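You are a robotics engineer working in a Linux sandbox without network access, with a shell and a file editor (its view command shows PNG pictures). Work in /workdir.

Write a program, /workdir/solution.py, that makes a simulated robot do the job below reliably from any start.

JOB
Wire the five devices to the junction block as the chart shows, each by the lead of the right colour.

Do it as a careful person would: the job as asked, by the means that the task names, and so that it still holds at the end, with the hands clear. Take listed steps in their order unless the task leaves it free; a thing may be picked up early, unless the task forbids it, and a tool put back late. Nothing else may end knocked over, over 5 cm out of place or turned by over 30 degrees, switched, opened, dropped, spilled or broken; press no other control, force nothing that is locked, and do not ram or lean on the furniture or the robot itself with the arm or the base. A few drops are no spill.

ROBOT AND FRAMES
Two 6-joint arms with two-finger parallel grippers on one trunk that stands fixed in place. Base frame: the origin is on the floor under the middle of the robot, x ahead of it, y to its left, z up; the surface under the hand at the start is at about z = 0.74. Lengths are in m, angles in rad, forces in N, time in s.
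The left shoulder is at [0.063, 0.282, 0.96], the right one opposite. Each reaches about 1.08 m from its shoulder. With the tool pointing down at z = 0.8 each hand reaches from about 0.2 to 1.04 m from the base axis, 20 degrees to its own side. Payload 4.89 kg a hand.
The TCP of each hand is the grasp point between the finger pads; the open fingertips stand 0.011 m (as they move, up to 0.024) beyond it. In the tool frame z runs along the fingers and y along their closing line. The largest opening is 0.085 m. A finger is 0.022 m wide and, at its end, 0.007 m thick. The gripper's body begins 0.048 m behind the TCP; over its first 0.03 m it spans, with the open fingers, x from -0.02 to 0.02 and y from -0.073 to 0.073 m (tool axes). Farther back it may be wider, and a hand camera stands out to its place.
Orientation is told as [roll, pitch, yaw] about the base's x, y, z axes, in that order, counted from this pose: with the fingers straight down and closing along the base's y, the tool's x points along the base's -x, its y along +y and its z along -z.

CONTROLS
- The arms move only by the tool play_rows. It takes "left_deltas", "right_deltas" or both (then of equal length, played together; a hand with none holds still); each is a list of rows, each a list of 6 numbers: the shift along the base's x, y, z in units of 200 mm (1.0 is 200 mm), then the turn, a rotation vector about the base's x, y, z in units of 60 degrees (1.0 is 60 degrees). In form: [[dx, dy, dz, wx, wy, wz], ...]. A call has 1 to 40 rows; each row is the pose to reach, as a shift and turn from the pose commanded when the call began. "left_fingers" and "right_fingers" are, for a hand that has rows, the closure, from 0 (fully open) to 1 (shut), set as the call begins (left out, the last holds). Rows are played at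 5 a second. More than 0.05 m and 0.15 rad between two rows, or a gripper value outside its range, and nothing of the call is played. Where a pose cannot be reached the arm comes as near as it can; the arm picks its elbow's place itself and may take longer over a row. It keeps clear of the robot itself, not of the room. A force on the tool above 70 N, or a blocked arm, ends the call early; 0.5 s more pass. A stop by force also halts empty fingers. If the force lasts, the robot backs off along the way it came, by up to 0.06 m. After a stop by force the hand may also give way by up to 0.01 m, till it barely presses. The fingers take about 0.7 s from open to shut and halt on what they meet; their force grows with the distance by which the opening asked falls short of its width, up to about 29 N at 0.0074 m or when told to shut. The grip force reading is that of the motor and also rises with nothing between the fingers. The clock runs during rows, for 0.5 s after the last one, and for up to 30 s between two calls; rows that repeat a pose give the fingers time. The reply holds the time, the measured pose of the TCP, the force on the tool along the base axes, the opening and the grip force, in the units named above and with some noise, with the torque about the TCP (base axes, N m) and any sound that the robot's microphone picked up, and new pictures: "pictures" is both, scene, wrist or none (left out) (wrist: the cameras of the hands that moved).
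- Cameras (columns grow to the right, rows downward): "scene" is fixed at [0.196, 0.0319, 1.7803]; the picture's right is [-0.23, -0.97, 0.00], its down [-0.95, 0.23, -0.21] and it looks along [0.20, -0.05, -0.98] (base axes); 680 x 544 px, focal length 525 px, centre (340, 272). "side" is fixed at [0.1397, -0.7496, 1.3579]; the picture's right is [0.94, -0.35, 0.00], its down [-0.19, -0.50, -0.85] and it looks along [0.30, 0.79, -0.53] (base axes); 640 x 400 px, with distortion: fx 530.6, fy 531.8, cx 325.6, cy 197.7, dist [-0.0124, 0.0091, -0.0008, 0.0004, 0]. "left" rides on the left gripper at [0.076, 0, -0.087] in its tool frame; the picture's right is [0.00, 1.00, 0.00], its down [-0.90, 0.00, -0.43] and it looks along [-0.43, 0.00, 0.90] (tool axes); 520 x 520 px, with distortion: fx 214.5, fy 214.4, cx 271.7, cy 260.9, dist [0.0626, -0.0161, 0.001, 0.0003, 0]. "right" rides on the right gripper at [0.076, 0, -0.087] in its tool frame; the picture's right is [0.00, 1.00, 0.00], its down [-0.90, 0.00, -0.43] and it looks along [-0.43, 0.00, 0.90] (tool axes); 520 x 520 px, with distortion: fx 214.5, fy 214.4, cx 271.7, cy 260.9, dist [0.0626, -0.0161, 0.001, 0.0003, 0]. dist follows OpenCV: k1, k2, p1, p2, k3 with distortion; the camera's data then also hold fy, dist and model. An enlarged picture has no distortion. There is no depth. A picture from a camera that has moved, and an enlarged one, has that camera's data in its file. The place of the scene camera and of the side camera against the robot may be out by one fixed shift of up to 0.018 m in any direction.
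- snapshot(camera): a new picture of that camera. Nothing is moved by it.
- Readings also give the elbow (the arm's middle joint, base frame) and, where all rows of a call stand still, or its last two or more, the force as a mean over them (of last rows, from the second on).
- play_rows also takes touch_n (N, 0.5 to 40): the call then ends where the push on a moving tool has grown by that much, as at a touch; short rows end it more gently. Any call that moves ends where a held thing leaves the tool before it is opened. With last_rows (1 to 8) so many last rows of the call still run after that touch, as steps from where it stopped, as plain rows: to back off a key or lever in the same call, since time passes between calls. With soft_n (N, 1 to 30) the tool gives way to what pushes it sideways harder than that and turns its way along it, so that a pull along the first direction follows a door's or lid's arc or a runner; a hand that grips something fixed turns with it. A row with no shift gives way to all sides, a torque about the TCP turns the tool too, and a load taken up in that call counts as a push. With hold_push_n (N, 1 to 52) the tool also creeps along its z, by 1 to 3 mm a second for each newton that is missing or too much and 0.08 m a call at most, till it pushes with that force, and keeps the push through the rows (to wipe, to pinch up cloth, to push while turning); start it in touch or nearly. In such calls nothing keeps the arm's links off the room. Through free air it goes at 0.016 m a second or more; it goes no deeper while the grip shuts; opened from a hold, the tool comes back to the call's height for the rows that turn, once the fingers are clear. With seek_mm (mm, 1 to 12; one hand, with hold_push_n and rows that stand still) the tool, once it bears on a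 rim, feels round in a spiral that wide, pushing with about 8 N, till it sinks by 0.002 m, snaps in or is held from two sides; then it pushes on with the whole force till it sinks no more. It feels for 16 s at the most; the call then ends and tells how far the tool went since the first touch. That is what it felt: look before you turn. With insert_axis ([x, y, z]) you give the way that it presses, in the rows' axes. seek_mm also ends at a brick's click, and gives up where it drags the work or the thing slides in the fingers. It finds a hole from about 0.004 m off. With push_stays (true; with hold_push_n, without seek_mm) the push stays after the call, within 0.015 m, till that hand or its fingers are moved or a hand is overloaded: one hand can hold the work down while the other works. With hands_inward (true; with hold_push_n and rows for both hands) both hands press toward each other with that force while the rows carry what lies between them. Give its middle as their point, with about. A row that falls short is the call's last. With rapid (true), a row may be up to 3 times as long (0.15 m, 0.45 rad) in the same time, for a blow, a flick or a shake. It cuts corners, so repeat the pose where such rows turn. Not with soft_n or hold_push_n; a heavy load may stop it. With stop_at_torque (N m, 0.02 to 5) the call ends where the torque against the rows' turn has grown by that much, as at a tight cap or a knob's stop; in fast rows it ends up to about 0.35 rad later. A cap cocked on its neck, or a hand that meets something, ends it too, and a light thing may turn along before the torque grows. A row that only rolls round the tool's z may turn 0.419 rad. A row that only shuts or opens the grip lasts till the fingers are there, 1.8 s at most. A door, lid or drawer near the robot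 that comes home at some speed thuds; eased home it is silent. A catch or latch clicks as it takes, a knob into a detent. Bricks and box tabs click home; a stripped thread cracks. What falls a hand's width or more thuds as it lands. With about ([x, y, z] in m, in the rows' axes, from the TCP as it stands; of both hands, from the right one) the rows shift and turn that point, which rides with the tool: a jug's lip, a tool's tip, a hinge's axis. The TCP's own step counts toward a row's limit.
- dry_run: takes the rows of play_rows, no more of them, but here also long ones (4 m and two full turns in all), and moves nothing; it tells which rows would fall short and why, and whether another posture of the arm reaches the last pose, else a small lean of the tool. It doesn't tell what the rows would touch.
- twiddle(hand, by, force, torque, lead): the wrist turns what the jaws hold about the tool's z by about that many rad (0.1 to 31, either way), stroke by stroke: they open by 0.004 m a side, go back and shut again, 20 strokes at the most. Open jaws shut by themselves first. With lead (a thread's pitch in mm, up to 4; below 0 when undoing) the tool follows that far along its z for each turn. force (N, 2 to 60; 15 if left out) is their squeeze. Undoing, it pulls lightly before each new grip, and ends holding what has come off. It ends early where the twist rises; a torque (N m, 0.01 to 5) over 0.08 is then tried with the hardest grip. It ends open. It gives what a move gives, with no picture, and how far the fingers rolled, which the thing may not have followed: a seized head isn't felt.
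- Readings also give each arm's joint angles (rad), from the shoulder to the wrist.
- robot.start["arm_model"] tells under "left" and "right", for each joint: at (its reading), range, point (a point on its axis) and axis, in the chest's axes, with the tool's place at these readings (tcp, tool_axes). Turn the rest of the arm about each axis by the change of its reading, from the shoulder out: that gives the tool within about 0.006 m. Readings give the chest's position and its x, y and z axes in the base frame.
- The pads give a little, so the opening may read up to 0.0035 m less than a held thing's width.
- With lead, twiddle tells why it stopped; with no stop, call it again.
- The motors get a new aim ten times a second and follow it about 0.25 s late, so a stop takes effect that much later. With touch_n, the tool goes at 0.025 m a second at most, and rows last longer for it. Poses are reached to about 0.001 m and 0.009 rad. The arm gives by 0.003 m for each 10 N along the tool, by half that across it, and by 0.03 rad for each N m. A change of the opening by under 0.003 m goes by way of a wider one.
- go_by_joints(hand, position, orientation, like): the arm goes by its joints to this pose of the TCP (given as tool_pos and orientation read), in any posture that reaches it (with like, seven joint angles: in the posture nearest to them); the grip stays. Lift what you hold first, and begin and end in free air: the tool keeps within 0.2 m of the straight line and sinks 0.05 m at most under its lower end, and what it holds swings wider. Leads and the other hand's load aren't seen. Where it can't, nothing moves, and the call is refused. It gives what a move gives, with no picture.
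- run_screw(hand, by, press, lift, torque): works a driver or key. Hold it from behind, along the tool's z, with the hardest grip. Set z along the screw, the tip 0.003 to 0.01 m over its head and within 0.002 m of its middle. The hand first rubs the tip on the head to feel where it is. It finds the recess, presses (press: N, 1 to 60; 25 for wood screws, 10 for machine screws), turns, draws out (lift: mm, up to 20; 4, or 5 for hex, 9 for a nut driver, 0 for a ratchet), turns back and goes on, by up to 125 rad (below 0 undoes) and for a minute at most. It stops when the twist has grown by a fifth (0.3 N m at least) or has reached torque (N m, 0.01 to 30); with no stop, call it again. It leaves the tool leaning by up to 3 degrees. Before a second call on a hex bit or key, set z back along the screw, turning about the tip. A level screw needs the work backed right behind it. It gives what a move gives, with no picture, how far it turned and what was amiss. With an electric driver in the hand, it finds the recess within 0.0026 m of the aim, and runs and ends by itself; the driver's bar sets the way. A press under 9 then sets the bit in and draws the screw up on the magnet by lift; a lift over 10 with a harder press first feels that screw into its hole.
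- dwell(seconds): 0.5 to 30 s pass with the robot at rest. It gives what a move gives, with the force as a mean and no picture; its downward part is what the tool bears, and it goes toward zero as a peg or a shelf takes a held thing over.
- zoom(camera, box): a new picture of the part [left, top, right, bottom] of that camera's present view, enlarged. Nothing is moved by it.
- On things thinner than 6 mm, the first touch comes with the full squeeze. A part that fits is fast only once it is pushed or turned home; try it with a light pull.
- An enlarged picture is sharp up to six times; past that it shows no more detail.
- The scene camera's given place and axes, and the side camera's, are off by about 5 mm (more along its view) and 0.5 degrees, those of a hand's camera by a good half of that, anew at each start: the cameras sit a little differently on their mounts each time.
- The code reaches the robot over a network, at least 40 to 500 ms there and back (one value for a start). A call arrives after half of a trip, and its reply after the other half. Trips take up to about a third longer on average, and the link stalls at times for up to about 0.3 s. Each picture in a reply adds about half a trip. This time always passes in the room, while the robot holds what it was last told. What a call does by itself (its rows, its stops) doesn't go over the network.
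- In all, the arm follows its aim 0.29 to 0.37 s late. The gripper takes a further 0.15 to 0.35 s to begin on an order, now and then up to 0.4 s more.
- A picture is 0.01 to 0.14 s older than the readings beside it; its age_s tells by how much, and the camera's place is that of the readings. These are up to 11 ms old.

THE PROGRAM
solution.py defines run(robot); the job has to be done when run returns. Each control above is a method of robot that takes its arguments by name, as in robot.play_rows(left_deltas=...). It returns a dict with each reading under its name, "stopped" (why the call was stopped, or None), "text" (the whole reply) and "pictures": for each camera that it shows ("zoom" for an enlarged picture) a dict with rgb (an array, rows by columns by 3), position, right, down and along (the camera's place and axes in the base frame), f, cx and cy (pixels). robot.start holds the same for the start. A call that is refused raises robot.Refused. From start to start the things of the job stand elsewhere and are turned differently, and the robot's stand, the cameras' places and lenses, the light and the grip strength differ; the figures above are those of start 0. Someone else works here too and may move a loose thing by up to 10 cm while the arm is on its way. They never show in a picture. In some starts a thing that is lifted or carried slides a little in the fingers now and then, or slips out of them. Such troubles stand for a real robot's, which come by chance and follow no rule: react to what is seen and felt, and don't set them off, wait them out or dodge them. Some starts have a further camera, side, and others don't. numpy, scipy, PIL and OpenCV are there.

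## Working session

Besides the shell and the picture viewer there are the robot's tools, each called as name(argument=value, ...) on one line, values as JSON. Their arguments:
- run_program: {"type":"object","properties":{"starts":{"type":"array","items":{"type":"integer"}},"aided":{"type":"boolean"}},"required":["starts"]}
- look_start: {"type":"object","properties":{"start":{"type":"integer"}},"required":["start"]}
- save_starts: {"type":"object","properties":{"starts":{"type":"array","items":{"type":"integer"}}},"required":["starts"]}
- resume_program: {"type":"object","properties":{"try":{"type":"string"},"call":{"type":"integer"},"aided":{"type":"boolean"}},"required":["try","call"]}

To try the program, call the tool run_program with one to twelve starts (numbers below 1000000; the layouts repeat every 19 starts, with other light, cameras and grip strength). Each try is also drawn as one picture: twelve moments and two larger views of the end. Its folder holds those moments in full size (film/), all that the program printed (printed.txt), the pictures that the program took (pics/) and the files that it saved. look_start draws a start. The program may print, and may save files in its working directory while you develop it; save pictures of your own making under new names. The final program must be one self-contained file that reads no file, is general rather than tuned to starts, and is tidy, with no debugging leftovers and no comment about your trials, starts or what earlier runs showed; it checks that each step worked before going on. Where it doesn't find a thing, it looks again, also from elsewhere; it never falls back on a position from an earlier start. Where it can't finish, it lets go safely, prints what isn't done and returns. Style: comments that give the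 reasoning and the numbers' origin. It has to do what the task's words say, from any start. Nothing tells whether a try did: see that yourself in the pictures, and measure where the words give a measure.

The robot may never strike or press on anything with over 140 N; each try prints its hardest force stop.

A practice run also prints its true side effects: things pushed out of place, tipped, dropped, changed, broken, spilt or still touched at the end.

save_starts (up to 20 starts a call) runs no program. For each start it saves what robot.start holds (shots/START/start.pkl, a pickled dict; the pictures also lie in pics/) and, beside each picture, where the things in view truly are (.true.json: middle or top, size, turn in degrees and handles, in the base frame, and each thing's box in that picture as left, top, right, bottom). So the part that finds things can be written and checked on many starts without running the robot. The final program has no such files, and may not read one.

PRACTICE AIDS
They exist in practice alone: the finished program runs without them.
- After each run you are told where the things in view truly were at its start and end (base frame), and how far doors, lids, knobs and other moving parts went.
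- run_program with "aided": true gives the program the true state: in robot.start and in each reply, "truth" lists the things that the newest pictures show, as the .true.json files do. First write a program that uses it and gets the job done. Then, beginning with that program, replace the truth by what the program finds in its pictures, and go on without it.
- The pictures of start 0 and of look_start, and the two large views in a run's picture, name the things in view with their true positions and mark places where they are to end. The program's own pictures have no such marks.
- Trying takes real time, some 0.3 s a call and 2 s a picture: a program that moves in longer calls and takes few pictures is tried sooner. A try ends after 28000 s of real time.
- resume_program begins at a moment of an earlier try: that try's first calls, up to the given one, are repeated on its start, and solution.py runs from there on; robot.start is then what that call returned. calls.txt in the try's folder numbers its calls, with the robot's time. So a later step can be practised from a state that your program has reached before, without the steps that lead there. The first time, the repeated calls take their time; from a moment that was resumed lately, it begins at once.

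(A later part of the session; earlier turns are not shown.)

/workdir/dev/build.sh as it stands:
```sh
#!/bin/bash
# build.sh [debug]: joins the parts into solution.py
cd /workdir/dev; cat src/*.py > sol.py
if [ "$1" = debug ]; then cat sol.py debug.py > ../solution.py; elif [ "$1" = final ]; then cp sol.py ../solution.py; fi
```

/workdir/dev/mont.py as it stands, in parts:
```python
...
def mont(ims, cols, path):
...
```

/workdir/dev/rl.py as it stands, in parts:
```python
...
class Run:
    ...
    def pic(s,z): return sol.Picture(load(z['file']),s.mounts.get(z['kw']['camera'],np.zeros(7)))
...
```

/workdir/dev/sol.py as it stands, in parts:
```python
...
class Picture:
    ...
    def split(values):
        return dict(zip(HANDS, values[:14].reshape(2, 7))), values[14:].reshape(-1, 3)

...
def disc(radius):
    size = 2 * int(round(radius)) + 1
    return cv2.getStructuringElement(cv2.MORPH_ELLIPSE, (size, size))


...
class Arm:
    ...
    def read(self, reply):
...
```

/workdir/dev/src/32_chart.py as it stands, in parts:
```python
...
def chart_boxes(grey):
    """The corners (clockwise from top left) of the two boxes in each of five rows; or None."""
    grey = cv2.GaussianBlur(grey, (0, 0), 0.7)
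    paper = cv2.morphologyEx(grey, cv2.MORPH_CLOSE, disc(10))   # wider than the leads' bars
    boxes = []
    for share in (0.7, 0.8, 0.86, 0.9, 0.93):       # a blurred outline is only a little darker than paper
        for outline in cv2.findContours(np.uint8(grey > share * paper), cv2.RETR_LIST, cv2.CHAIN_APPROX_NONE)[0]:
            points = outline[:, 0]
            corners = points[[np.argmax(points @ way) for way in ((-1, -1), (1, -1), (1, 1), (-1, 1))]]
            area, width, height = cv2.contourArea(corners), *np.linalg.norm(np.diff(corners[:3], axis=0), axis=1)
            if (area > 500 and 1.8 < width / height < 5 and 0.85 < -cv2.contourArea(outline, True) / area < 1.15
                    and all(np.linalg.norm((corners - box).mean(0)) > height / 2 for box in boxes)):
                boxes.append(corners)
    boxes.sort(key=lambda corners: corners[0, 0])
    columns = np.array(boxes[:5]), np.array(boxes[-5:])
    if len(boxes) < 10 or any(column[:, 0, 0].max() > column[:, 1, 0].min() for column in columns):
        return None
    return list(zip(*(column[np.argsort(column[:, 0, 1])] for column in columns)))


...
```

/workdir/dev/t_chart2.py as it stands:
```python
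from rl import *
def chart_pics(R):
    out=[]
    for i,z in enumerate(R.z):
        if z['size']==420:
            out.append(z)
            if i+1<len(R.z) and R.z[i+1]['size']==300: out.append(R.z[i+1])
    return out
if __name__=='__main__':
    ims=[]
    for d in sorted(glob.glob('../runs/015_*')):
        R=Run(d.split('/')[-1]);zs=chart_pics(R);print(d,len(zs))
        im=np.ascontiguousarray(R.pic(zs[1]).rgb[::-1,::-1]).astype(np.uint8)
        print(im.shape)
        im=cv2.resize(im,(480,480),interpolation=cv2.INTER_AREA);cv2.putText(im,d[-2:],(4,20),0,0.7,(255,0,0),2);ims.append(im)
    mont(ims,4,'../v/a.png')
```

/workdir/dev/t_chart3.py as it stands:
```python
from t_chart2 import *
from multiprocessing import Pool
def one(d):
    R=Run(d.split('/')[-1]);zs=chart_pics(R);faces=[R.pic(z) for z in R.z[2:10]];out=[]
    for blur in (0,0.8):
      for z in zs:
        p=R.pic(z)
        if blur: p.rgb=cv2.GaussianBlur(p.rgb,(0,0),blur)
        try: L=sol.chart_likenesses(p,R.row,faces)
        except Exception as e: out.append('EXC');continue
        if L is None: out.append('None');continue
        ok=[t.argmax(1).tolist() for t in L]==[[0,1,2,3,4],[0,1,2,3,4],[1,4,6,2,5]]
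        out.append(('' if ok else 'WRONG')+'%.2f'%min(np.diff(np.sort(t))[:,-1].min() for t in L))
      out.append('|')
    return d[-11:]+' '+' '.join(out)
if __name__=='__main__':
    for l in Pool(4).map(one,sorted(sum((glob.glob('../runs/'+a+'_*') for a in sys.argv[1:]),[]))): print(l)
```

View /workdir/v/a.png

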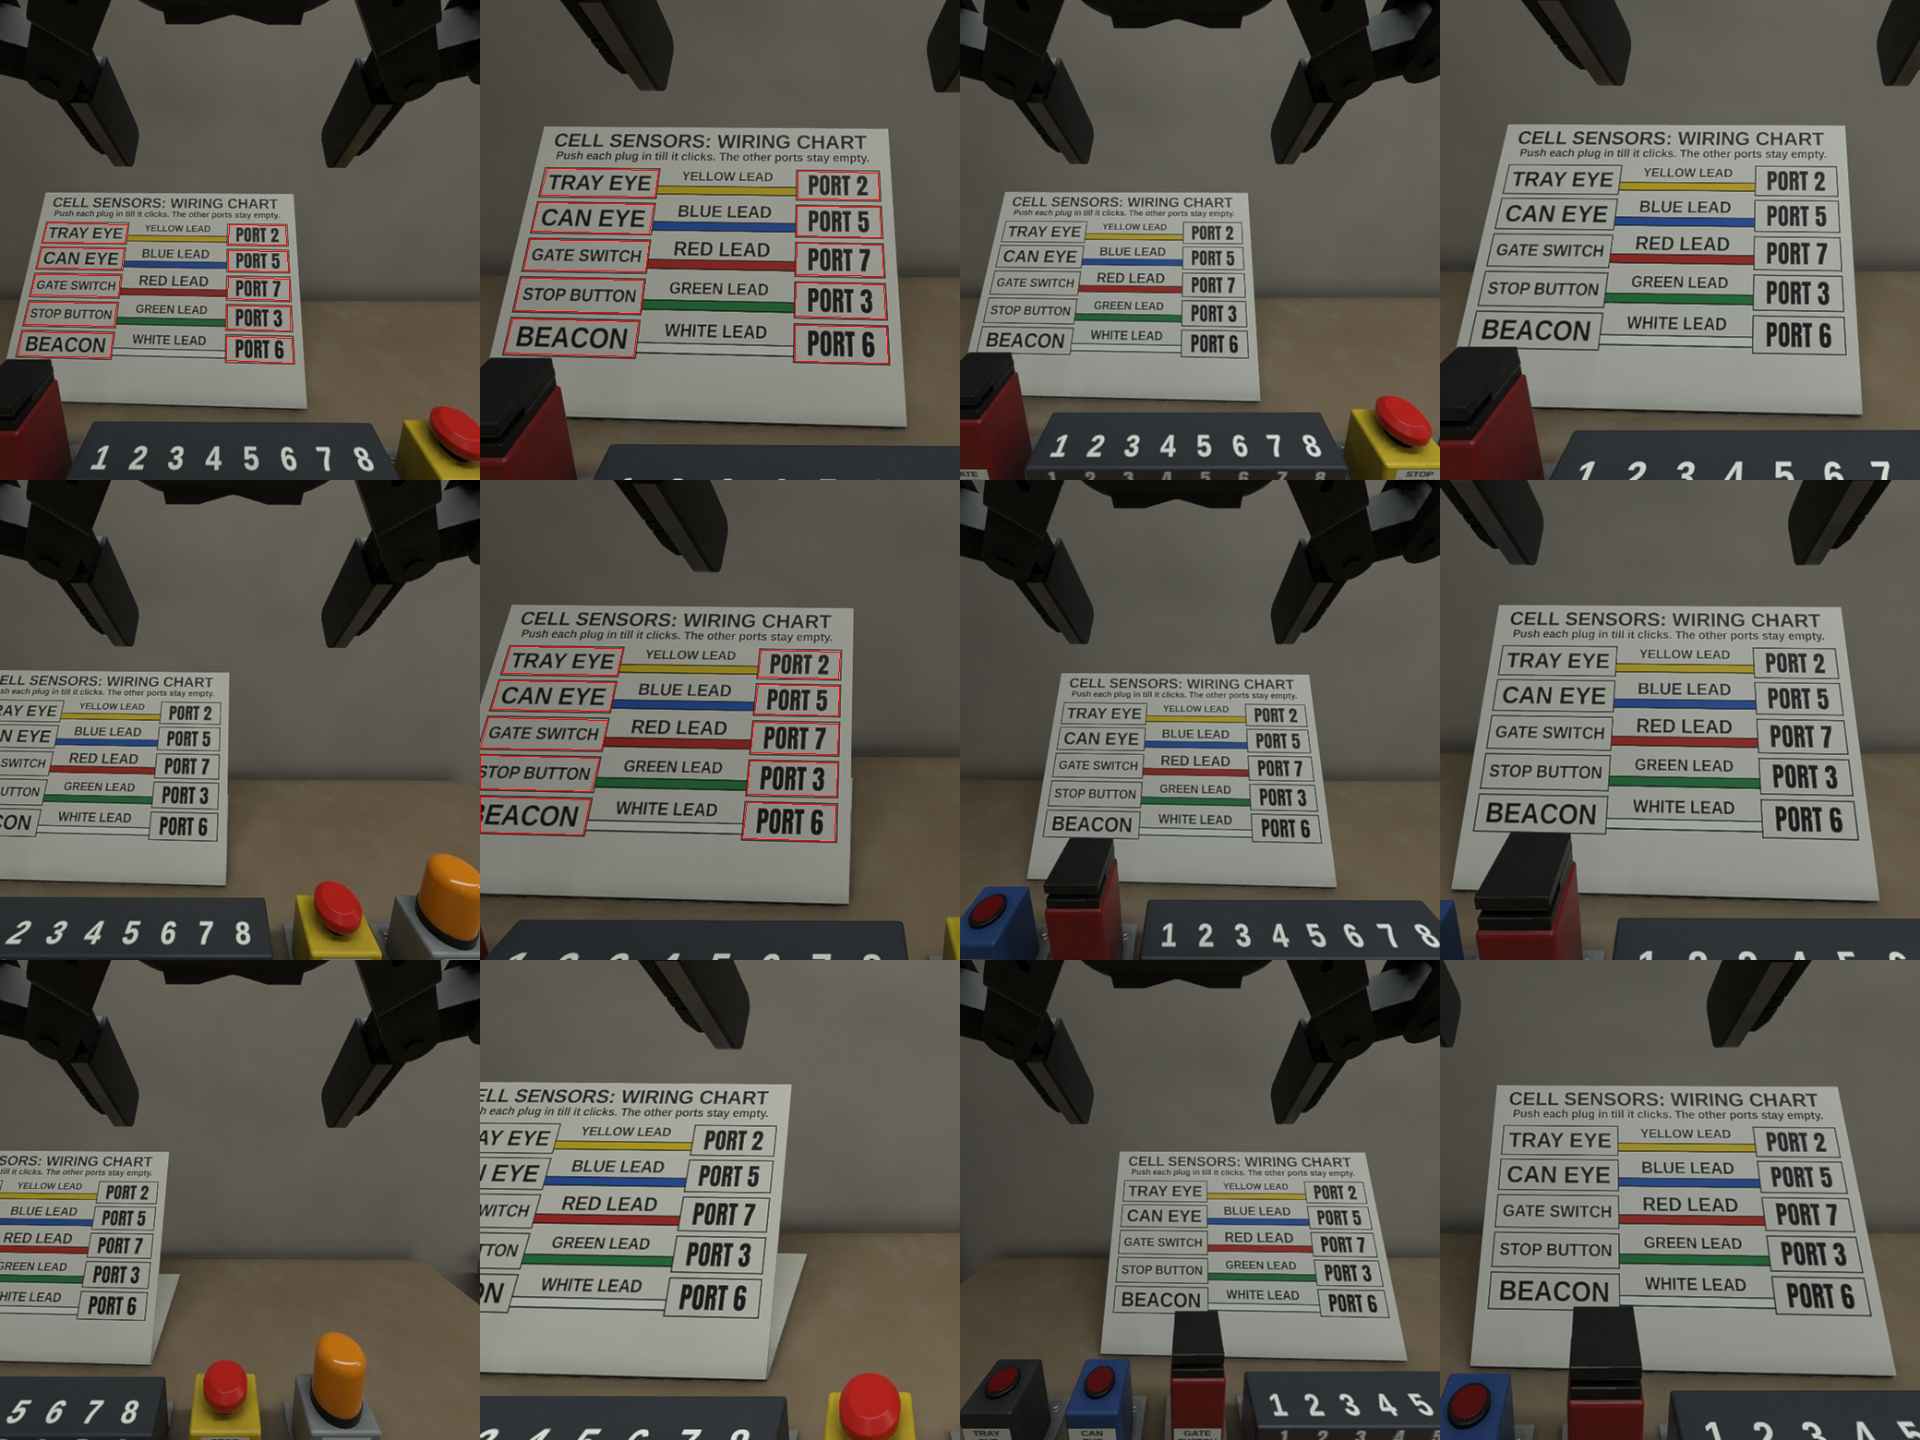

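```bash
cd /workdir/dev && python3 - <<'EOF'
s=open('src/32_chart.py').read()
s=s.replace('''    paper = cv2.morphologyEx(grey, cv2.MORPH_CLOSE, disc(10))   # wider than the leads' bars
''','''    # The bare paper, also under the leads' bars and under a dark device that stands before it.
    paper = np.maximum(cv2.morphologyEx(grey, cv2.MORPH_CLOSE, disc(10)), 0.8 * np.percentile(grey, 90))
''')
s=s.replace("if (area > 500 and 1.8 < width / height < 5 and 0.85","if (area > 500 and 1.8 * height < width < 5 * height and 0.85")
open('src/32_chart.py','w').write(s)
EOF
./build.sh; python3 t_chart3.py 014 015
```

```text
/014_start1 None | None |
/014_start6 0.22 | 0.25 |
015_start42 0.21 None | 0.21 0.21 |
015_start43 0.26 0.23 0.28 0.22 | None 0.26 0.24 0.26 |
015_start45 0.26 0.25 | 0.28 0.27 |
015_start47 None 0.25 0.25 0.23 | None 0.24 0.27 0.24 |
015_start48 None 0.20 | None 0.21 |
015_start49 WRONG0.06 0.21 | 0.25 0.25 |
015_start50 None 0.21 0.22 0.21 None WRONG0.08 0.22 0.22 None None None 0.21 | 0.25 0.24 0.22 0.20 None WRONG0.10 0.23 0.24 None None None 0.22 |
015_start51 None 0.23 | 0.18 0.23 |
015_start52 None 0.21 | None 0.21 |
015_start53 0.24 0.25 | 0.24 0.21 |
015_start54 0.22 0.21 | 0.27 0.25 |
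015_start55 0.25 WRONG0.06 | 0.20 WRONG0.04 |
```

```bash
cd /workdir/dev && for s in 53 55; do echo == $s; grep -vE "heard.*snap|changed by|seated|pushed|take high| to [0-9]+ held" ../runs/015_start$s/notes.txt | tail -n +8 | cut -c1-210; done
```

```text
== 53
  35 edge -0.3469999999999999
  38 ROUND 0 yellow 1 clock 87.3
  38    yellow plug [0.4911 0.0299 0.7462] -1.9 score 1.41 room 0.0 crowding 0.02 covered 0
  38    yellow plug [0.4494 0.0446 0.7462] -1.89 score 1.43 room 0.03 crowding 0.0 covered 0
  42    yellow plug [0.4512 0.0449 0.7462] -1.9 score 1.6 room 0.029 crowding 0.0 covered 0
  58 ROUND 1 yellow 1 clock 139.8
  58    yellow plug [ 0.4697 -0.0209  0.7462] -1.36 score 1.53 room 0.035 crowding 0.0 covered 0
  61    yellow plug [ 0.4709 -0.0201  0.7462] -1.38 score 1.6 room 0.034 crowding 0.0 covered 0
  77 ROUND 2 white 1 clock 185.3
  77    white plug [ 0.423  -0.0562  0.7462] 1.5 score 1.56 room 0.045 crowding 0.0 covered 0
  81    white plug [ 0.4228 -0.0586  0.7462] 1.5 score 1.57 room 0.045 crowding 0.0 covered 0
  97 ROUND 3 white 1 clock 237.4
  97    white plug [ 0.4082 -0.2181  0.7462] 1.19 score 1.46 room 0.045 crowding 0.0 covered 0
 100    white plug [ 0.4086 -0.2195  0.7462] 1.19 score 1.58 room 0.045 crowding 0.0 covered 0
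 116 ROUND 4 green 1 clock 280.9
 116    green plug [0.3711 0.104  0.7462] -0.88 score 1.58 room 0.045 crowding 0.0 covered 0
 119    green plug [0.3723 0.1053 0.7462] -0.87 score 1.6 room 0.045 crowding 0.0 covered 0
 135 ROUND 5 green 1 clock 325.1
 135    green plug [ 0.3118 -0.0667  0.7462] -1.48 score 1.59 room 0.045 crowding 0.0 covered 0
 138    green plug [ 0.3128 -0.0667  0.7462] -1.47 score 1.6 room 0.045 crowding 0.0 covered 0
 154 ROUND 6 red 1 clock 371.1
 154    red plug [0.2283 0.081  0.7462] -1.8 score 1.56 room 0.045 crowding 0.78 covered 0
 156    shift (5, 3.1, 0.005, 0.0, np.float64(0.08), np.float64(0.25)) 0.15 [0.2377 0.127  0.7651 1.34  ] -> [0.3003 0.1321 0.7711 1.59  ] top 0.802
 158    close 0.045 0.0 [ 0.001  -0.0002  0.    ]
 168 ROUND 7 red 2 clock 412.8
 168    red plug [0.3025 0.0796 0.7462] -1.47 score 1.6 room 0.045 crowding 0.0 covered 0
 171    red plug [0.3028 0.0808 0.7462] -1.47 score 1.6 room 0.045 crowding 0.0 covered 0
 187 ROUND 8 red 1 clock 458.1
 188    shift (5, 3.1, 0.005, 0.0, np.float64(0.24), np.float64(1.25)) 0.54 [0.2368 0.1855 0.7651 0.4495] -> [0.3054 0.2955 0.7711 1.6995] top 0.934
 190    close 0.045 0.0 [ 0.0043 -0.009   0.    ]
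 202 ROUND 9 red 2 clock 509.0
 202       dry left hand would fall short: row 3, 4, 5, 6, 8 (row 3: the arm would meet the robot's body; short by 0.095 m and 0.0 rad; no clear posture reaches the last pose from here; it does with the tool tu
 204       dry right hand would fall short: row 4, 5, 6, 7, 8, 9 (row 4: the arm would meet the other arm; short by 0.077 m and 0.052 rad; another posture of the arm reaches the last pose)
 205       dry left hand would fall short: row 3, 4, 5, 7 (row 3: the arm would meet the robot's body; short by 0.069 m and 0.0 rad; no clear posture reaches the last pose from here; it does with the tool turne
 206       dry right hand would fall short: row 4, 5, 6, 7, 8 (row 4: the arm would meet the other arm; short by 0.054 m and 0.087 rad; another posture of the arm reaches the last pose)
 207       dry left hand would fall short: row 5, 6, 7, 8, 10 (row 5: the arm would meet the robot's body; short by 0.059 m and 0.0 rad; no clear posture reaches the last pose from here; it does with the tool t
 208       dry right hand would fall short: row 4, 5, 6, 7, 8, 10 (row 4: joint 6 at its end (1 is at the shoulder); short by 0.161 m and 0.454 rad; no clear posture reaches the last pose from here; it does wit
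 209       dry left hand would fall short: row 2, 3, 4, 5, 6, 7, 8 (row 2: the arm would meet the robot's body; short by 0.033 m and 0.157 rad; no clear posture reaches the last pose from here; it does with the
 210       dry right hand would fall short: row 4, 5, 6, 7, 8, 9 (row 4: the arm would meet the other arm; short by 0.082 m and 0.157 rad; no clear posture reaches the last pose from here; it does with the tool
 211       dry left hand would fall short: row 2, 3, 4, 5, 6 (row 2: the arm would meet the robot's body; short by 0.06 m and 0.017 rad; no clear posture reaches the last pose from here; it does with the tool t
 212       dry right hand would fall short: row 4, 5, 6, 7, 8, 9, 10 (row 4: the arm would meet the other arm; short by 0.079 m and 0.0 rad; another posture of the arm reaches the last pose)
 213       dry left hand would fall short: row 3, 4, 5, 6 (row 3: the arm would meet the robot's body; short by 0.093 m and 0.0 rad; another posture of the arm reaches the last pose)
 214       dry right hand would fall short: row 4, 5, 6, 7, 8, 9, 10 (row 4: the arm would meet the other arm; short by 0.079 m and 0.035 rad; another posture of the arm reaches the last pose)
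 215       dry left hand would fall short: row 5, 6, 7, 8, 10 (row 5: the arm would meet the robot's body; short by 0.041 m and 0.0 rad; no clear posture reaches the last pose from here; it does with the tool t
 216       dry right hand would fall short: row 3, 4, 5, 6, 7, 8, 9, 10 (row 3: joint 6 at its end (1 is at the shoulder); short by 0.037 m and 0.14 rad; no clear posture reaches the last pose from here; it doe
 217       dry right hand would fall short: row 4, 5, 6, 7, 8 (row 4: the arm would meet the other arm; short by 0.033 m and 0.087 rad; another posture of the arm reaches the last pose)
 219    shift (14, 0, 0.005, 0.0, np.float64(0.25), np.float64(-1.25)) 0.63 [0.2771 0.2863 0.7651 2.7811] -> [0.3684 0.0904 0.7711 1.5311] top 0.954
 223    close 0.045 0.0 [-0.0134 -0.0356  0.    ]
 232 ROUND 10 red 3 clock 553.8
 232       dry left hand would fall short: row 3, 4, 5, 6 (row 3: the arm would meet the robot's body; short by 0.093 m and 0.0 rad; another posture of the arm reaches the last pose)
 234       dry right hand would fall short: row 4, 5, 6, 7, 8, 9, 10, 11 (row 4: the arm would meet the other arm; short by 0.06 m and 0.0 rad; another posture of the arm reaches the last pose)
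 235       dry left hand would fall short: row 3, 4, 5 (row 3: the arm would meet the robot's body; short by 0.072 m and 0.0 rad; another posture of the arm reaches the last pose)
 236       dry right hand would fall short: row 3, 4, 5, 6, 7 (row 3: the arm would meet the other arm; short by 0.061 m and 0.07 rad; another posture of the arm reaches the last pose)
 237       dry right hand would fall short: row 4, 5 (row 4: the arm would meet the other arm; short by 0.019 m and 0.052 rad; another posture of the arm reaches the last pose)
 238       dry left hand would fall short: row 5, 6, 7 (row 5: joint 6 at its end (1 is at the shoulder); short by 0.11 m and 0.017 rad; another posture of the arm reaches the last pose)
 239       dry left hand would fall short: row 5, 6, 7, 8, 9, 10, 11 (row 5: the arm would meet the robot's body; short by 0.039 m and 0.0 rad; another posture of the arm reaches the last pose)
 240       dry right hand would fall short: row 4, 5, 6, 7, 8, 9, 10, 11 (row 4: joint 6 at its end (1 is at the shoulder); short by 0.134 m and 0.384 rad; another posture of the arm reaches the last pose)
 241       dry left hand would fall short: row 3, 4, 5, 6 (row 3: the arm would meet the robot's body; short by 0.104 m and 0.0 rad; another posture of the arm reaches the last pose)
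 242       dry right hand would fall short: row 3, 4, 5, 6, 7, 8, 9, 10 (row 3: the arm would meet the other arm; short by 0.058 m and 0.017 rad; another posture of the arm reaches the last pose)
 243       dry right hand would fall short: row 4, 5 (row 4: the arm would meet the other arm; short by 0.016 m and 0.035 rad; another posture of the arm reaches the last pose)
 245    shift (11, -0.6, 0.005, 0.0, np.float64(0.27), np.float64(-1.5)) 0.7 [0.2669 0.2614 0.7651 2.3611] -> [0.352  0.0766 0.7711 1.4611] top 0.954
 249    close 0.045 0.0 [-0.0032 -0.0177  0.    ]
 261 ROUND 11 red 4 clock 618.7
 261    red plug [0.3023 0.3096 0.7462] 1.03 score 1.56 room 0.045 crowding 0.0 covered 0
 261       dry left hand would fall short: row 3 (row 3: the arm would meet the robot's body; short by 0.025 m and 0.0 rad; another posture of the arm reaches the last pose)
 263       dry right hand would fall short: row 4, 5 (row 4: the arm would meet the other arm; short by 0.063 m and 0.07 rad; another posture of the arm reaches the last pose)
 264       dry left hand would fall short: row 4, 5, 6 (row 4: the arm would meet the robot's body; short by 0.039 m and 0.0 rad; another posture of the arm reaches the last pose)
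 265       dry right hand would fall short: row 4, 5, 6, 7, 8 (row 4: the arm would meet the other arm; short by 0.046 m and 0.105 rad; another posture of the arm reaches the last pose)
 267    shift (8, 0, 0.005, 0.0, np.float64(0.01), np.float64(0.0)) 0.1 [0.2757 0.2563 0.7651 1.2084] -> [0.3361 0.2568 0.7711 1.2084] top 0.814
 269    close 0.045 0.0 [ 0.0019 -0.0007  0.    ]
 279 ROUND 12 red 5 clock 661.3
 279    red plug [0.4135 0.3281 0.7462] 0.56 score 1.47 room 0.045 crowding 0.0 covered 0
 282    gone
 285 ROUND 13 red 6 clock 672.9
 285    red plug [0.4709 0.3225 0.7462] 0.26 score 1.4 room 0.034 crowding 0.23 covered 0
 288    gone
 288       dry left hand would fall short: row 6 (row 6: the arm would meet the robot's body; short by 0.029 m and 0.0 rad; no clear posture reaches the last pose from here; it does with the tool turned by [-0.
 290       dry right hand would fall short: row 9 (row 9: the arm would meet the other arm; short by 0.017 m and 0.0 rad; no clear posture reaches the last pose from here; it does with the tool turned by [-0.08
 292    shift (5, 0, 0.005, 0.0, np.float64(0.01), np.float64(0.0)) 0.06 [0.4272 0.3134 0.7651 0.3484] -> [0.3639 0.316  0.7711 0.3484] top 0.802
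 294    close 0.045 0.0 [ 0.0027 -0.0075  0.    ]
 304 ROUND 14 red 7 clock 717.4
 304    red plug [0.421  0.3554 0.7462] 0.43 score 1.4 room 0.045 crowding 0.0 covered 0
 307    red plug [0.4221 0.3561 0.7462] 0.37 score 1.59 room 0.045 crowding 0.0 covered 0
 323 ROUND 15 blue 1 clock 761.2
 323    blue plug [ 0.3685 -0.1599  0.7462] 1.49 score 1.36 room 0.045 crowding 0.2 covered 3
 323    blue plug [ 0.3295 -0.1513  0.7462] 1.47 score 1.24 room 0.045 crowding 0.03 covered 0
 326    blue plug [ 0.3301 -0.1515  0.7462] 1.5 score 1.33 room 0.045 crowding 0.09 covered 1
 342 ROUND 16 blue 1 clock 806.0
 342    blue plug [ 0.3575 -0.1619  0.7462] -1.49 score 1.48 room 0.045 crowding 0.19 covered 3
 344    shift (5, 0, np.float64(0.048), 0.0, np.float64(0.04), np.float64(0.0)) 0.15 [ 0.355  -0.117   0.7651 -1.4949] -> [ 0.4049 -0.125   0.7711 -1.4949] top 0.802
 346    close 0.045 0.0 [0. 0. 0.]
 356 ROUND 17 blue 2 clock 847.6
 356    blue plug [ 0.4071 -0.1686  0.7462] -1.52 score 1.57 room 0.045 crowding 0.0 covered 0
 359    blue plug [ 0.4082 -0.1677  0.7462] -1.49 score 1.6 room 0.045 crowding 0.0 covered 0
 374    check 5 0.0005319722747802872 0.0004599327087402483
 376    check 7 2.7982044219985415e-05 -0.00022277648925779736
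 378    check 8 0.0008690301895141734 0.00018898399353028784
 380    check 11 0.00020519744873048317 1.0980987548842864e-05
 382    check 12 0.0013324609375000118 0.0010903184890747209
 385    check 0 -0.000460713500976547 -0.00018520059585569782
 387    check 1 0.00045393764495851006 0.0005007281684875627
 389    check 2 0.00012075439453126454 -0.00021005496978758256
 391    check 4 -0.00010427030563352999 -0.00015854644775389122
 393    check 9 -0.0003976397705077971 0.00010993225097657708
== 55
  35 edge -0.3469999999999999
  38 ROUND 0 yellow 1 clock 80.7
  38    yellow plug [0.5206 0.1449 0.7467] -1.91 score 1.3 room 0.0 crowding 0.0 covered 0
  38    yellow plug [0.4799 0.1622 0.7467] -1.98 score 1.29 room 0.0 crowding 0.38 covered 0
  40    shift (5, 2.5, 0.005, 0.0, np.float64(0.09), np.float64(0.5)) 0.2 [0.4988 0.205  0.7655 0.7445] -> [0.3883 0.3223 0.7715 1.8445] top 0.802
  42    close 0.006 0.0 [0. 0. 0.]
  53 ROUND 1 yellow 2 clock 126.0
  53    yellow plug [0.514  0.1608 0.7467] -1.7 score 1.35 room 0.0 crowding 0.01 covered 0
  53    yellow plug [0.3502 0.2539 0.7467] -2.67 score 1.43 room 0.045 crowding 0.0 covered 0
  56    yellow plug [0.3513 0.2537 0.7467] -2.66 score 1.6 room 0.045 crowding 0.0 covered 0
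  72 ROUND 2 yellow 1 clock 171.8
  72    yellow plug [0.5425 0.1909 0.7467] -1.03 score 1.24 room 0.0 crowding 0.77 covered 0
  72       dry left hand would fall short: row 7 (row 7: the arm would meet the robot's body; short by 0.02 m and 0.0 rad; no clear posture reaches the last pose from here; it does with the tool turned by [-0.2
  74       dry right hand would fall short: row 8, 9 (row 8: the arm would meet the other arm; short by 0.015 m and 0.0 rad; no clear posture reaches the last pose from here; it does with the tool turned by [-0
  75       dry left hand would fall short: row 7 (row 7: the arm would meet the robot's body; short by 0.014 m and 0.0 rad; no clear posture reaches the last pose from here; it does with the tool turned by [-0.
  76       dry right hand would fall short: row 8, 9 (row 8: the arm would meet the other arm; short by 0.018 m and 0.052 rad; no clear posture reaches the last pose from here; it does with the tool turned by [
  78    shift (14, -0.6, 0.005, 0.0, np.float64(0.08), np.float64(0.0)) 0.27 [ 0.4824  0.2509  0.7655 -0.9149] -> [ 0.3932  0.3512  0.7715 -0.3149] top 0.834
  80    close 0.017 0.0 [0. 0. 0.]
  91 ROUND 3 yellow 2 clock 216.2
  91    yellow plug [0.457  0.3478 0.7467] 0.42 score 1.37 room 0.045 crowding 0.18 covered 0
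  94    yellow plug [0.4569 0.3504 0.7467] 0.35 score 1.59 room 0.045 crowding 0.0 covered 0
 110 ROUND 4 white 1 clock 256.8
 110    white plug [ 0.4928 -0.2499  0.7467] 1.81 score 1.55 room 0.0 crowding 0.0 covered 0
 110    white plug [ 0.4505 -0.2595  0.7467] 1.79 score 1.54 room 0.031 crowding 0.48 covered 0
 114    white plug [ 0.4505 -0.2598  0.7467] 1.79 score 1.54 room 0.031 crowding 0.42 covered 0
 114       dry right hand would fall short: row 5, 6, 7, 8, 9, 10 (row 5: joint 6 at its end (1 is at the shoulder); short by 0.01 m and 1.78 rad; another posture of the arm reaches the last pose)
 117    shift (5, 3.1, 0.005, 0.0, np.float64(0.05), np.float64(-0.25)) 0.12 [ 0.4623 -0.3049  0.7655 -1.4432] -> [ 0.3926 -0.2361  0.7715 -1.6932] top 0.802
 119    close 0.03 0.0 [0.001  0.0001 0.    ]
 129 ROUND 5 white 2 clock 319.4
 129    white plug [ 0.4914 -0.2107  0.7467] 1.28 score 1.48 room 0.008 crowding 0.0 covered 0
 133    white plug [ 0.4912 -0.2109  0.7467] 1.32 score 1.58 room 0.007 crowding 0.0 covered 0
 149 ROUND 6 white 1 clock 367.6
 149    white plug [ 0.4022 -0.1871  0.7467] 1.1 score 1.48 room 0.045 crowding 0.0 covered 0
 152    white plug [ 0.402  -0.1883  0.7467] 1.08 score 1.58 room 0.045 crowding 0.0 covered 0
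 168 ROUND 7 blue 1 clock 408.4
 168    blue plug [ 0.477  -0.0825  0.7467] 2.17 score 1.56 room 0.0 crowding 0.0 covered 0
 168    blue plug [ 0.4406 -0.1033  0.7467] 2.16 score 1.58 room 0.006 crowding 0.0 covered 0
 171    blue plug [ 0.4411 -0.1035  0.7467] 2.15 score 1.52 room 0.006 crowding 0.0 covered 0
 188 ROUND 8 blue 1 clock 455.4
 188    blue plug [ 0.5419 -0.0162  0.7467] 0.99 score 1.48 room 0.0 crowding 0.05 covered 0
 189    shift (5, 0, 0.005, 0.0, np.float64(0.05), np.float64(0.0)) 0.1 [ 0.5155 -0.0512  0.7655  0.4517] -> [ 0.4262 -0.0744  0.7715  0.4517] top 0.801
 191    close 0.008 0.0 [-0.0004  0.0009  0.    ]
 201 ROUND 9 blue 2 clock 488.7
 201    blue plug [ 0.4691 -0.0687  0.7467] 0.23 score 1.54 room 0.025 crowding 0.0 covered 0
 204    blue plug [ 0.4693 -0.0687  0.7467] 0.22 score 1.6 room 0.025 crowding 0.0 covered 0
 220 ROUND 10 green 1 clock 526.7
 220    green plug [0.417  0.0305 0.7467] -1.77 score 1.29 room 0.039 crowding 0.29 covered 5
 220    green plug [0.3851 0.055  0.7467] -1.61 score 1.31 room 0.045 crowding 0.26 covered 4
 222    shift (11, 3.1, 0.005, np.float32(0.09), np.float64(0.04), np.float64(0.25)) 0.25 [0.3928 0.1313 0.7655 1.44  ] -> [0.3511 0.0666 0.7715 1.69  ] top 0.826
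 224    close 0.045 0.01 [0. 0. 0.]
 235 ROUND 11 green 2 clock 571.9
 235    green plug [0.4124 0.0377 0.7467] -1.72 score 1.14 room 0.044 crowding 0.38 covered 5
 235    green plug [0.396  0.0623 0.7467] 2.59 score 1.12 room 0.018 crowding 0.99 covered 0
 236    shift (8, 3.1, np.float64(0.065), 0.0, np.float64(0.02), np.float64(0.25)) 0.18 [0.4219 0.0989 0.7655 1.5129] -> [0.3866 0.0373 0.7715 1.7629] top 0.814
 238    close 0.045 0.0 [0. 0. 0.]
 250 ROUND 12 green 3 clock 613.5
 250    green plug [0.4533 0.0988 0.7467] -0.64 score 1.45 room 0.045 crowding 0.0 covered 0
 253    green plug [0.4558 0.0995 0.7467] -0.64 score 1.6 room 0.045 crowding 0.0 covered 0
 269 ROUND 13 green 1 clock 651.3
 272    green plug [0.3926 0.0541 0.7467] -0.24 score 1.22 room 0.045 crowding 0.89 covered 0
 273    shift (17, 3.1, np.float64(0.08), np.float32(0.06), np.float64(0.01), np.float64(0.0)) 0.31 [0.3257 0.1214 0.7655 1.466 ] -> [0.3257 0.058  0.7715 1.466 ] top 0.84
 275    close 0.045 0.05 [0. 0. 0.]
 286 ROUND 14 green 2 clock 698.6
 286    green plug [ 0.336  -0.0462  0.7467] -1.33 score 1.6 room 0.045 crowding 0.0 covered 0
 290    green plug [ 0.3368 -0.0459  0.7467] -1.31 score 1.6 room 0.045 crowding 0.0 covered 0
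 306 ROUND 15 red 1 clock 744.5
 306    red plug [0.2882 0.0108 0.7467] -2.2 score 1.46 room 0.045 crowding 2.0 covered 0
 306    red plug [0.2764 0.0191 0.7467] -2.09 score 1.43 room 0.045 crowding 2.0 covered 0
 307    shift (5, 3.1, 0.005, 0.0, np.float64(0.07), np.float64(0.75)) 0.13 [0.3161 0.0487 0.7655 0.94  ] -> [0.3421 0.0525 0.7715 1.69  ] top 0.802
 309    close 0.045 0.0 [ 0. -0.  0.]
 319 ROUND 16 red 2 clock 777.0
 319    red plug [0.3441 0.0038 0.7467] -1.51 score 1.59 room 0.045 crowding 0.0 covered 0
 322    red plug [0.3449 0.0045 0.7467] -1.5 score 1.6 room 0.045 crowding 0.0 covered 0
 338 ROUND 17 red 1 clock 818.1
 338    red plug [ 0.2511 -0.0278  0.7467] -1.81 score 1.6 room 0.045 crowding 0.0 covered 0
 342    red plug [ 0.2528 -0.0274  0.7467] -1.81 score 1.6 room 0.045 crowding 0.0 covered 0
 357    check 0 0.000461269623041167 -3.731964111326644e-05
 359    check 4 7.811416625978021e-05 -0.000974967117309554
 368    check 4 0.0003591915440559583 -0.000974967117309554
 377    check 4 0.00016419250488282697 -0.000974967117309554
 386    check 4 -0.00016208618164061 -0.000974967117309554
 388    check 5 -0.0006310522460937342 -0.0009984154510497881
 390    check 9 -0.0005384641456603846 -0.0003358901023864488
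 393    check 1 0.000889974060058607 0.0010885777282714972
 395    check 2 7.221319675447019e-05 -9.600147306917661e-05
 397    check 7 0.0004236595153808734 0.0005968980598449844
 399    check 8 0.0005150138854980605 0.0003954346466064594
 401    check 11 -7.563293457029763e-05 3.9604072570815475e-05
 403    check 12 0.00018437133789063942 0.0002909950065612935
```

```bash
cd /workdir/dev && cat > t_chart5.py <<'EOF'
from t_chart2 import *
from sol import disc
def cand(grey):
    grey = cv2.GaussianBlur(grey, (0, 0), 0.7)
    paper = np.maximum(cv2.morphologyEx(grey, cv2.MORPH_CLOSE, disc(10)), 0.8 * np.percentile(grey, 90))
    boxes = []
    for share in (0.7, 0.8, 0.86, 0.9, 0.93):
        for outline in cv2.findContours(np.uint8(grey > share * paper), cv2.RETR_LIST, cv2.CHAIN_APPROX_NONE)[0]:
            points = outline[:, 0]
            corners = points[[np.argmax(points @ way) for way in ((-1, -1), (1, -1), (1, 1), (-1, 1))]]
            area, width, height = cv2.contourArea(corners), *np.linalg.norm(np.diff(corners[:3], axis=0), axis=1)
            if (area > 500 and 1.8 * height < width < 5 * height and 0.85 < -cv2.contourArea(outline, True) / area < 1.15
                    and all(np.linalg.norm((corners - box).mean(0)) > height / 2 for box in boxes)):
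                boxes.append(corners)
    return boxes
ims=[]
for a in sys.argv[1:]:
    r,i=a.split(':');R=Run(r);z=chart_pics(R)[int(i)]
    im=np.ascontiguousarray(R.pic(z).rgb[::-1,::-1]);b=cand(im.mean(-1));im=im.astype(np.uint8);print(len(b))
    for c in b: cv2.polylines(im,[c],True,(255,0,0),1)
    ims.append(im)
mont(ims,3,'../v/a.png')
EOF
python3 t_chart5.py 014_start1:0 015_start42:1 015_start47:0 015_start49:0 015_start52:0 015_start55:1
```

```text
11
11
11
11
11
11
```

View /workdir/v/a.png

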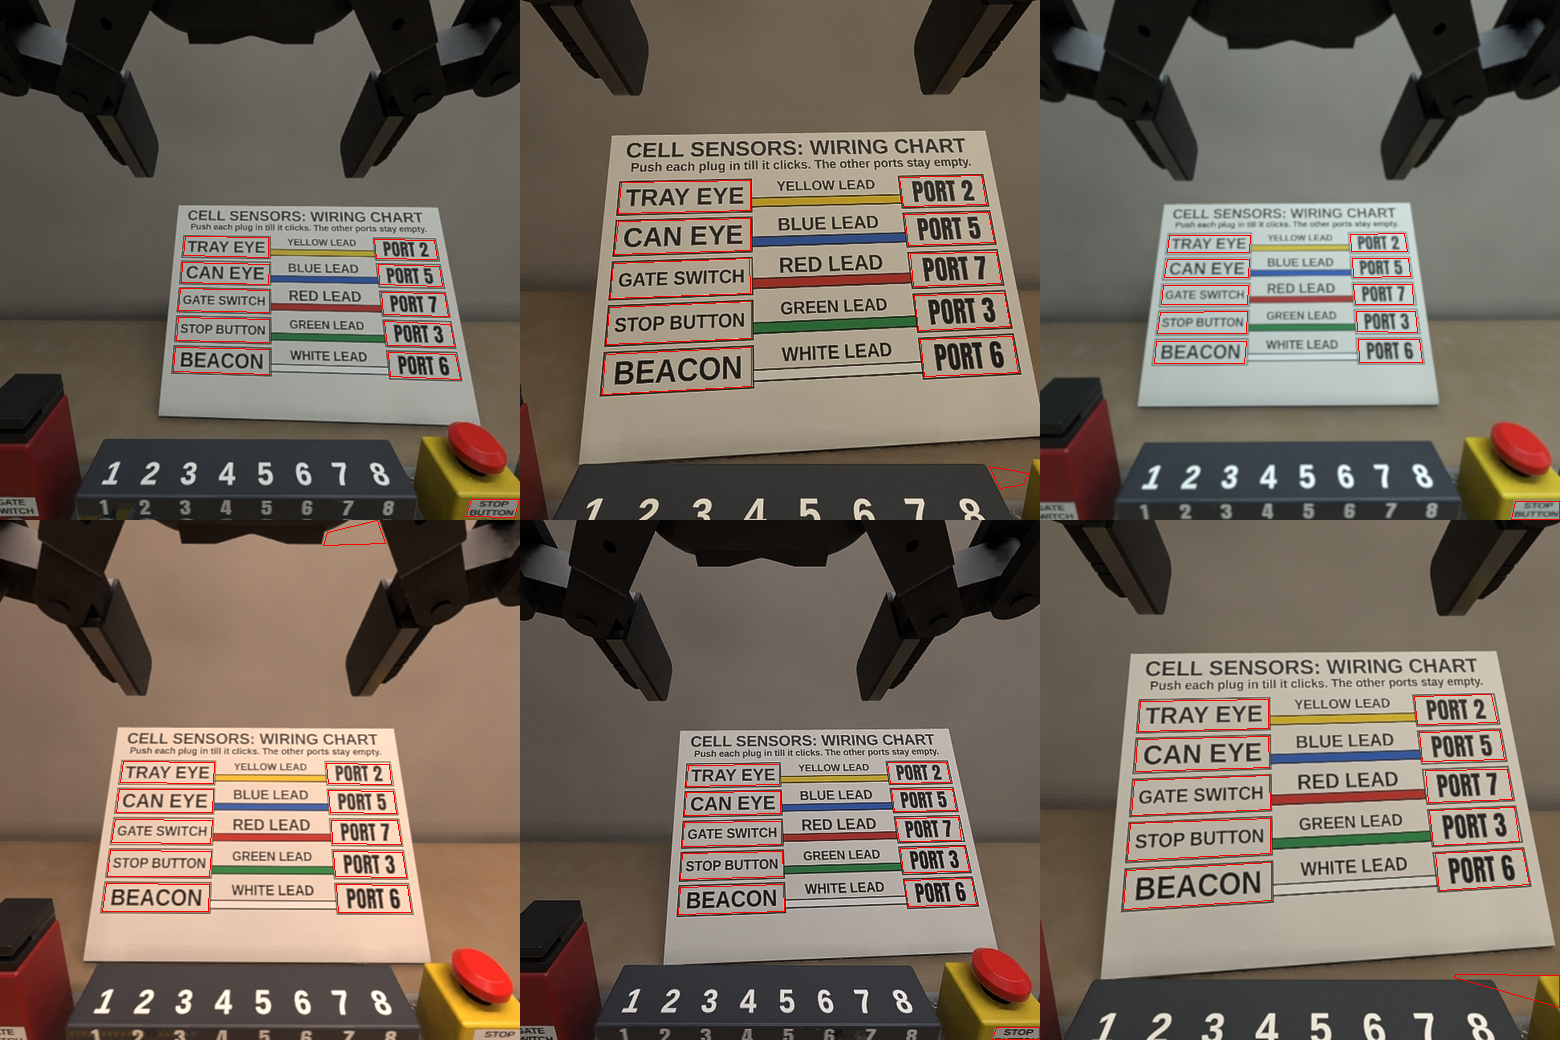

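```bash
cd /workdir/dev && python3 - <<'EOF'
s=open('src/32_chart.py').read()
a=s.index('    boxes.sort(key=lambda corners: corners[0, 0])');b=s.index('    return list(zip(*(column')
new='''    # The chart's boxes stand close under one another, unlike a label or a chance shape.
    boxes = [box for box in boxes
             if sum(np.abs(box - other).max() < 1.7 * (box[3, 1] - box[0, 1]) for other in boxes) > 1]
    boxes.sort(key=lambda corners: corners[0, 0])
    columns = np.array(boxes[:5]), np.array(boxes[5:])
    if len(boxes) != 10 or any(column[:, 0, 0].max() > column[:, 1, 0].min() for column in columns):
        return None
'''
open('src/32_chart.py','w').write(s[:a]+new+s[b:])
EOF
./build.sh; python3 t_chart3.py 014 015
```

```text
/014_start1 0.24 | 0.24 |
/014_start6 0.22 | 0.25 |
015_start42 0.21 0.20 | 0.21 0.21 |
015_start43 0.26 0.23 0.28 0.22 | None 0.26 0.24 0.26 |
015_start45 0.26 0.25 | 0.28 0.27 |
015_start47 0.25 0.25 0.25 0.23 | None 0.24 0.27 0.24 |
015_start48 0.21 0.20 | 0.07 0.21 |
015_start49 0.21 0.21 | 0.25 0.25 |
015_start50 0.20 0.21 0.22 0.21 None WRONG0.08 0.22 0.22 None None 0.24 0.21 | 0.25 0.24 0.22 0.20 None WRONG0.10 0.23 0.24 None None 0.26 0.22 |
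015_start51 0.24 0.23 | 0.18 0.23 |
015_start52 0.22 0.21 | 0.25 0.21 |
015_start53 0.24 0.25 | 0.24 0.21 |
015_start54 0.22 0.21 | 0.27 0.25 |
015_start55 0.25 0.23 | 0.20 0.25 |
```

```bash
cd /workdir/dev && python3 rl.py 015_start42 0 1 2 3 4 5 6 7 8; grep -E "ROUND|shift|no pinch" ../runs/015_start42/notes.txt | head -30 | cut -c1-200
```

```text
  38 ROUND 0 white 1 clock 79.4
  57 ROUND 1 white 1 clock 122.4
  61    shift (5, 0, 0.005, 0.0, np.float64(0.04), np.float64(0.0)) 0.09 [ 0.4952 -0.1436  0.767   0.3784] -> [ 0.4165 -0.1466  0.773   0.3784] top 0.804
  73 ROUND 2 white 2 clock 158.5
  92 ROUND 3 yellow 1 clock 199.6
 112 ROUND 4 yellow 1 clock 247.2
 131 ROUND 5 green 1 clock 288.3
 150 ROUND 6 green 1 clock 330.8
 169 ROUND 7 red 1 clock 374.1
 173    shift (5, 3.1, 0.005, 0.0, np.float64(0.04), np.float64(0.0)) 0.12 [0.2602 0.2229 0.767  1.945 ] -> [0.32   0.1741 0.773  1.945 ] top 0.804
```

View /workdir/v/a.png

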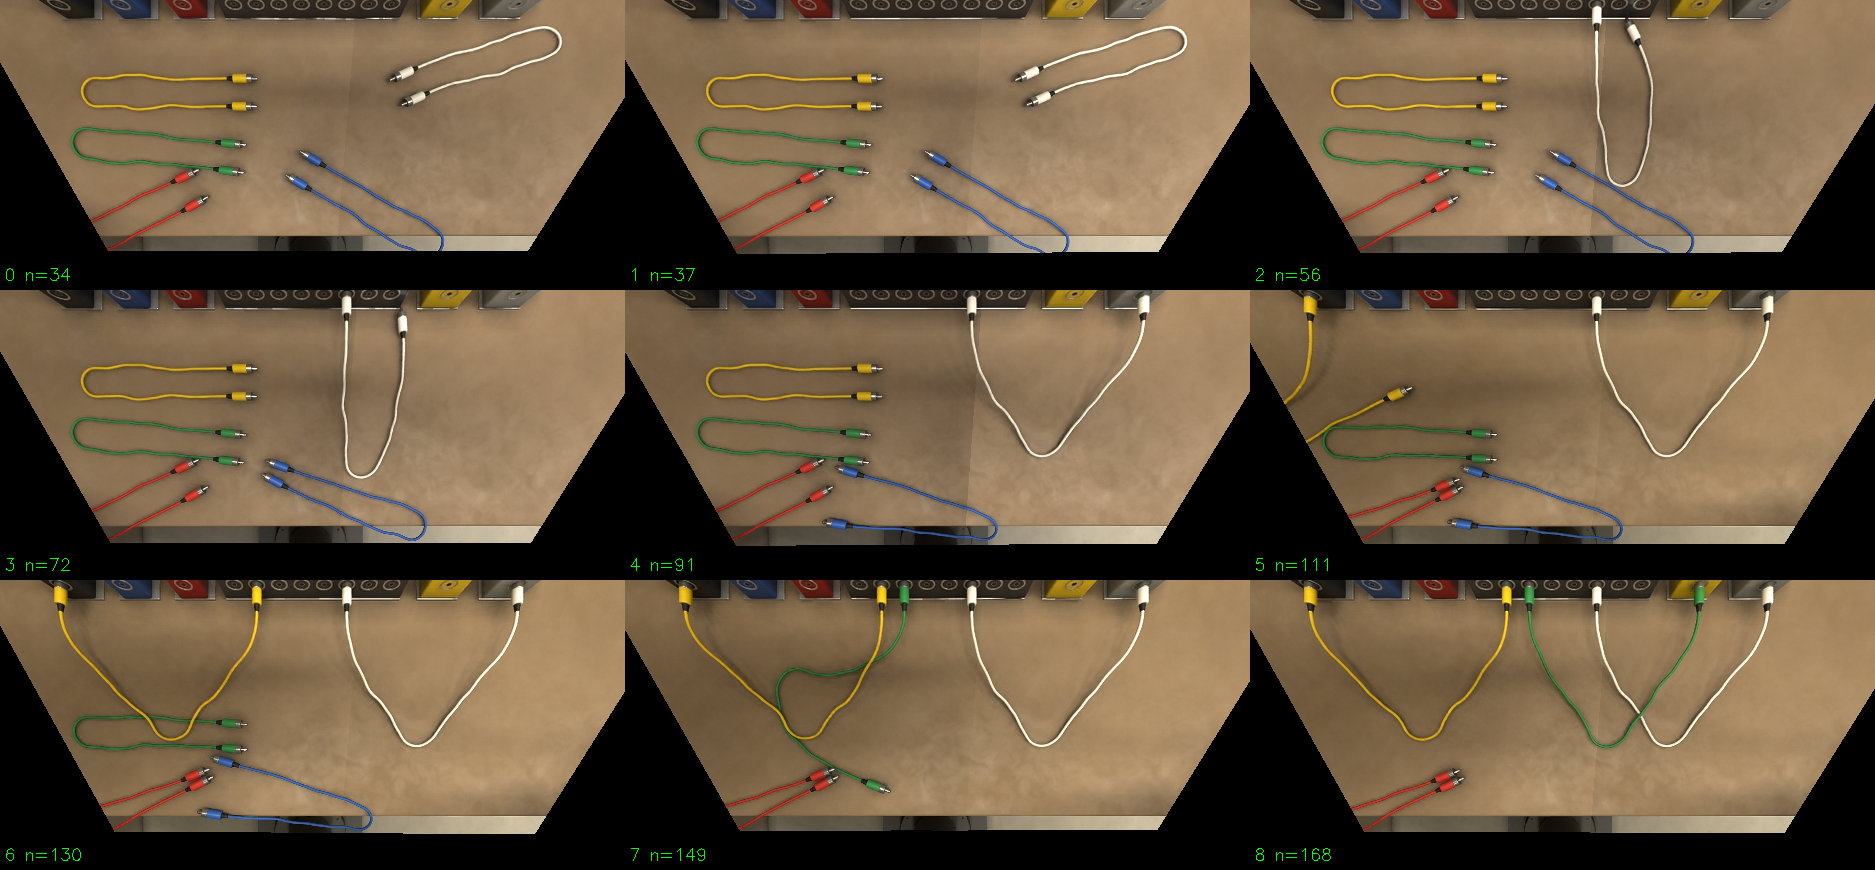

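```bash
cd /workdir/dev && cat > t_short.py <<'EOF'
from rl import *
for d in sorted(glob.glob('../runs/015_*')):
    R=Run(d.split('/')[-1]);last={}
    for i,(n,nm,kw,r) in enumerate(R.log):
        if nm!='play_rows': continue
        h='left' if 'left_deltas' in kw else 'right'
        p=np.array(r[h+'_tool_pos'])
        if h in last:
            miss=p-(last[h][0]+0.2*np.array(kw[h+'_deltas'][-1][:3]))
            if (np.linalg.norm(miss)>0.012 and not r['stopped']) or last[h][1]:
                print(d[-2:],n,h,p,miss,len(kw[h+'_deltas']),r['stopped'],'AFTER' if last[h][1] else '')
            last[h]=(p,np.linalg.norm(miss)>0.012 and not r['stopped'])
        else: last[h]=(p,False)
EOF
python3 t_short.py | cut -c1-200 | head -40; tail -5 ../runs/015_start42/calls.txt | cut -c1-400
```

```text
42 174 right [0.24   0.2218 0.9583] [ 0.0084 -0.0703  0.0109] 28 None 
42 176 right [0.2408 0.2222 0.9579] [-0.0203 -0.001   0.1409] 7 None AFTER
42 177 right [0.2409 0.2222 0.9579] [-0.0202 -0.001   0.1689] 6 None AFTER
42 178 right [0.2409 0.2222 0.9579] [-0.008  -0.0004  0.0755] 38 None AFTER
42 179 right [0.2408 0.2222 0.9579] [-0.0001 -0.      0.1867] 38 None AFTER
47 35 left [ 0.5397 -0.3802  0.9307] [0.0009 0.0277 0.0003] 7 None 
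47 37 left [ 0.4371 -0.1095  1.0791] [-0.0026  0.0003 -0.0011] 13 None AFTER
48 25 right [0.5952 0.3653 0.9667] [ 0.0078 -0.0947  0.0364] 15 None 
48 27 right [0.59   0.1098 0.9292] [ 0.0008  0.0029 -0.0006] 11 None AFTER
49 226 right [ 0.2519 -0.4     0.9685] [ 0.0085 -0.0376  0.0218] 20 None 
49 228 right [ 0.252  -0.4001  0.9686] [-0.0241 -0.1051  0.1526] 8 None AFTER
49 229 right [ 0.2764 -0.2969  0.7921] [ 0.0003 -0.0019  0.0041] 7 None AFTER
49 266 left [ 0.2679 -0.2508  0.958 ] [0.0047 0.0856 0.0119] 29 None 
49 268 left [ 0.2697 -0.2513  0.9521] [-0.0195  0.015   0.1361] 7 None AFTER
49 269 left [ 0.2696 -0.2512  0.9521] [-0.0196  0.0151  0.1641] 6 None AFTER
49 270 left [ 0.2705 -0.2509  0.9498] [-0.007   0.0064  0.0729] 38 None AFTER
49 271 left [ 0.2705 -0.2509  0.9499] [0.     0.     0.1797] 37 None AFTER
49 272 left [ 0.2705 -0.2509  0.9498] [ 0.      0.     -0.0001] 6 None AFTER
49 273 left [ 0.2708 -0.2497  0.9798] [ 0.0001  0.0008 -0.0299] 3 None 
49 274 left [0.2993 0.6193 1.1005] [-0.0007 -0.0007  0.0005] 24 None AFTER
53 220 left [0.2427 0.4274 1.0034] [0.036  0.1142 0.0583] 26 None 
53 222 left [0.2428 0.4275 1.0034] [0.0492 0.1503 0.0589] 13 None AFTER
53 224 left [0.2418 0.427  1.0023] [-0.0219  0.1763  0.1872] 12 None AFTER
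53 225 left [0.2645 0.2515 0.7863] [ 0.0008  0.0008 -0.0008] 10 None AFTER
53 246 left [0.2424 0.4164 0.995 ] [0.0288 0.1035 0.0496] 23 None 
53 248 left [0.2427 0.4165 0.9951] [0.0323 0.1201 0.0506] 11 None AFTER
53 250 left [0.2432 0.4156 0.994 ] [-0.0204  0.1719  0.1789] 10 None AFTER
53 251 left [0.2658 0.2426 0.7884] [ 0.0022 -0.0011  0.0013] 8 None AFTER
175 388.8 s zoom
176 391.4 s play_rows
177 392.3 s play_rows
178 393.5 s play_rows
179 394.5 s play_rows
```

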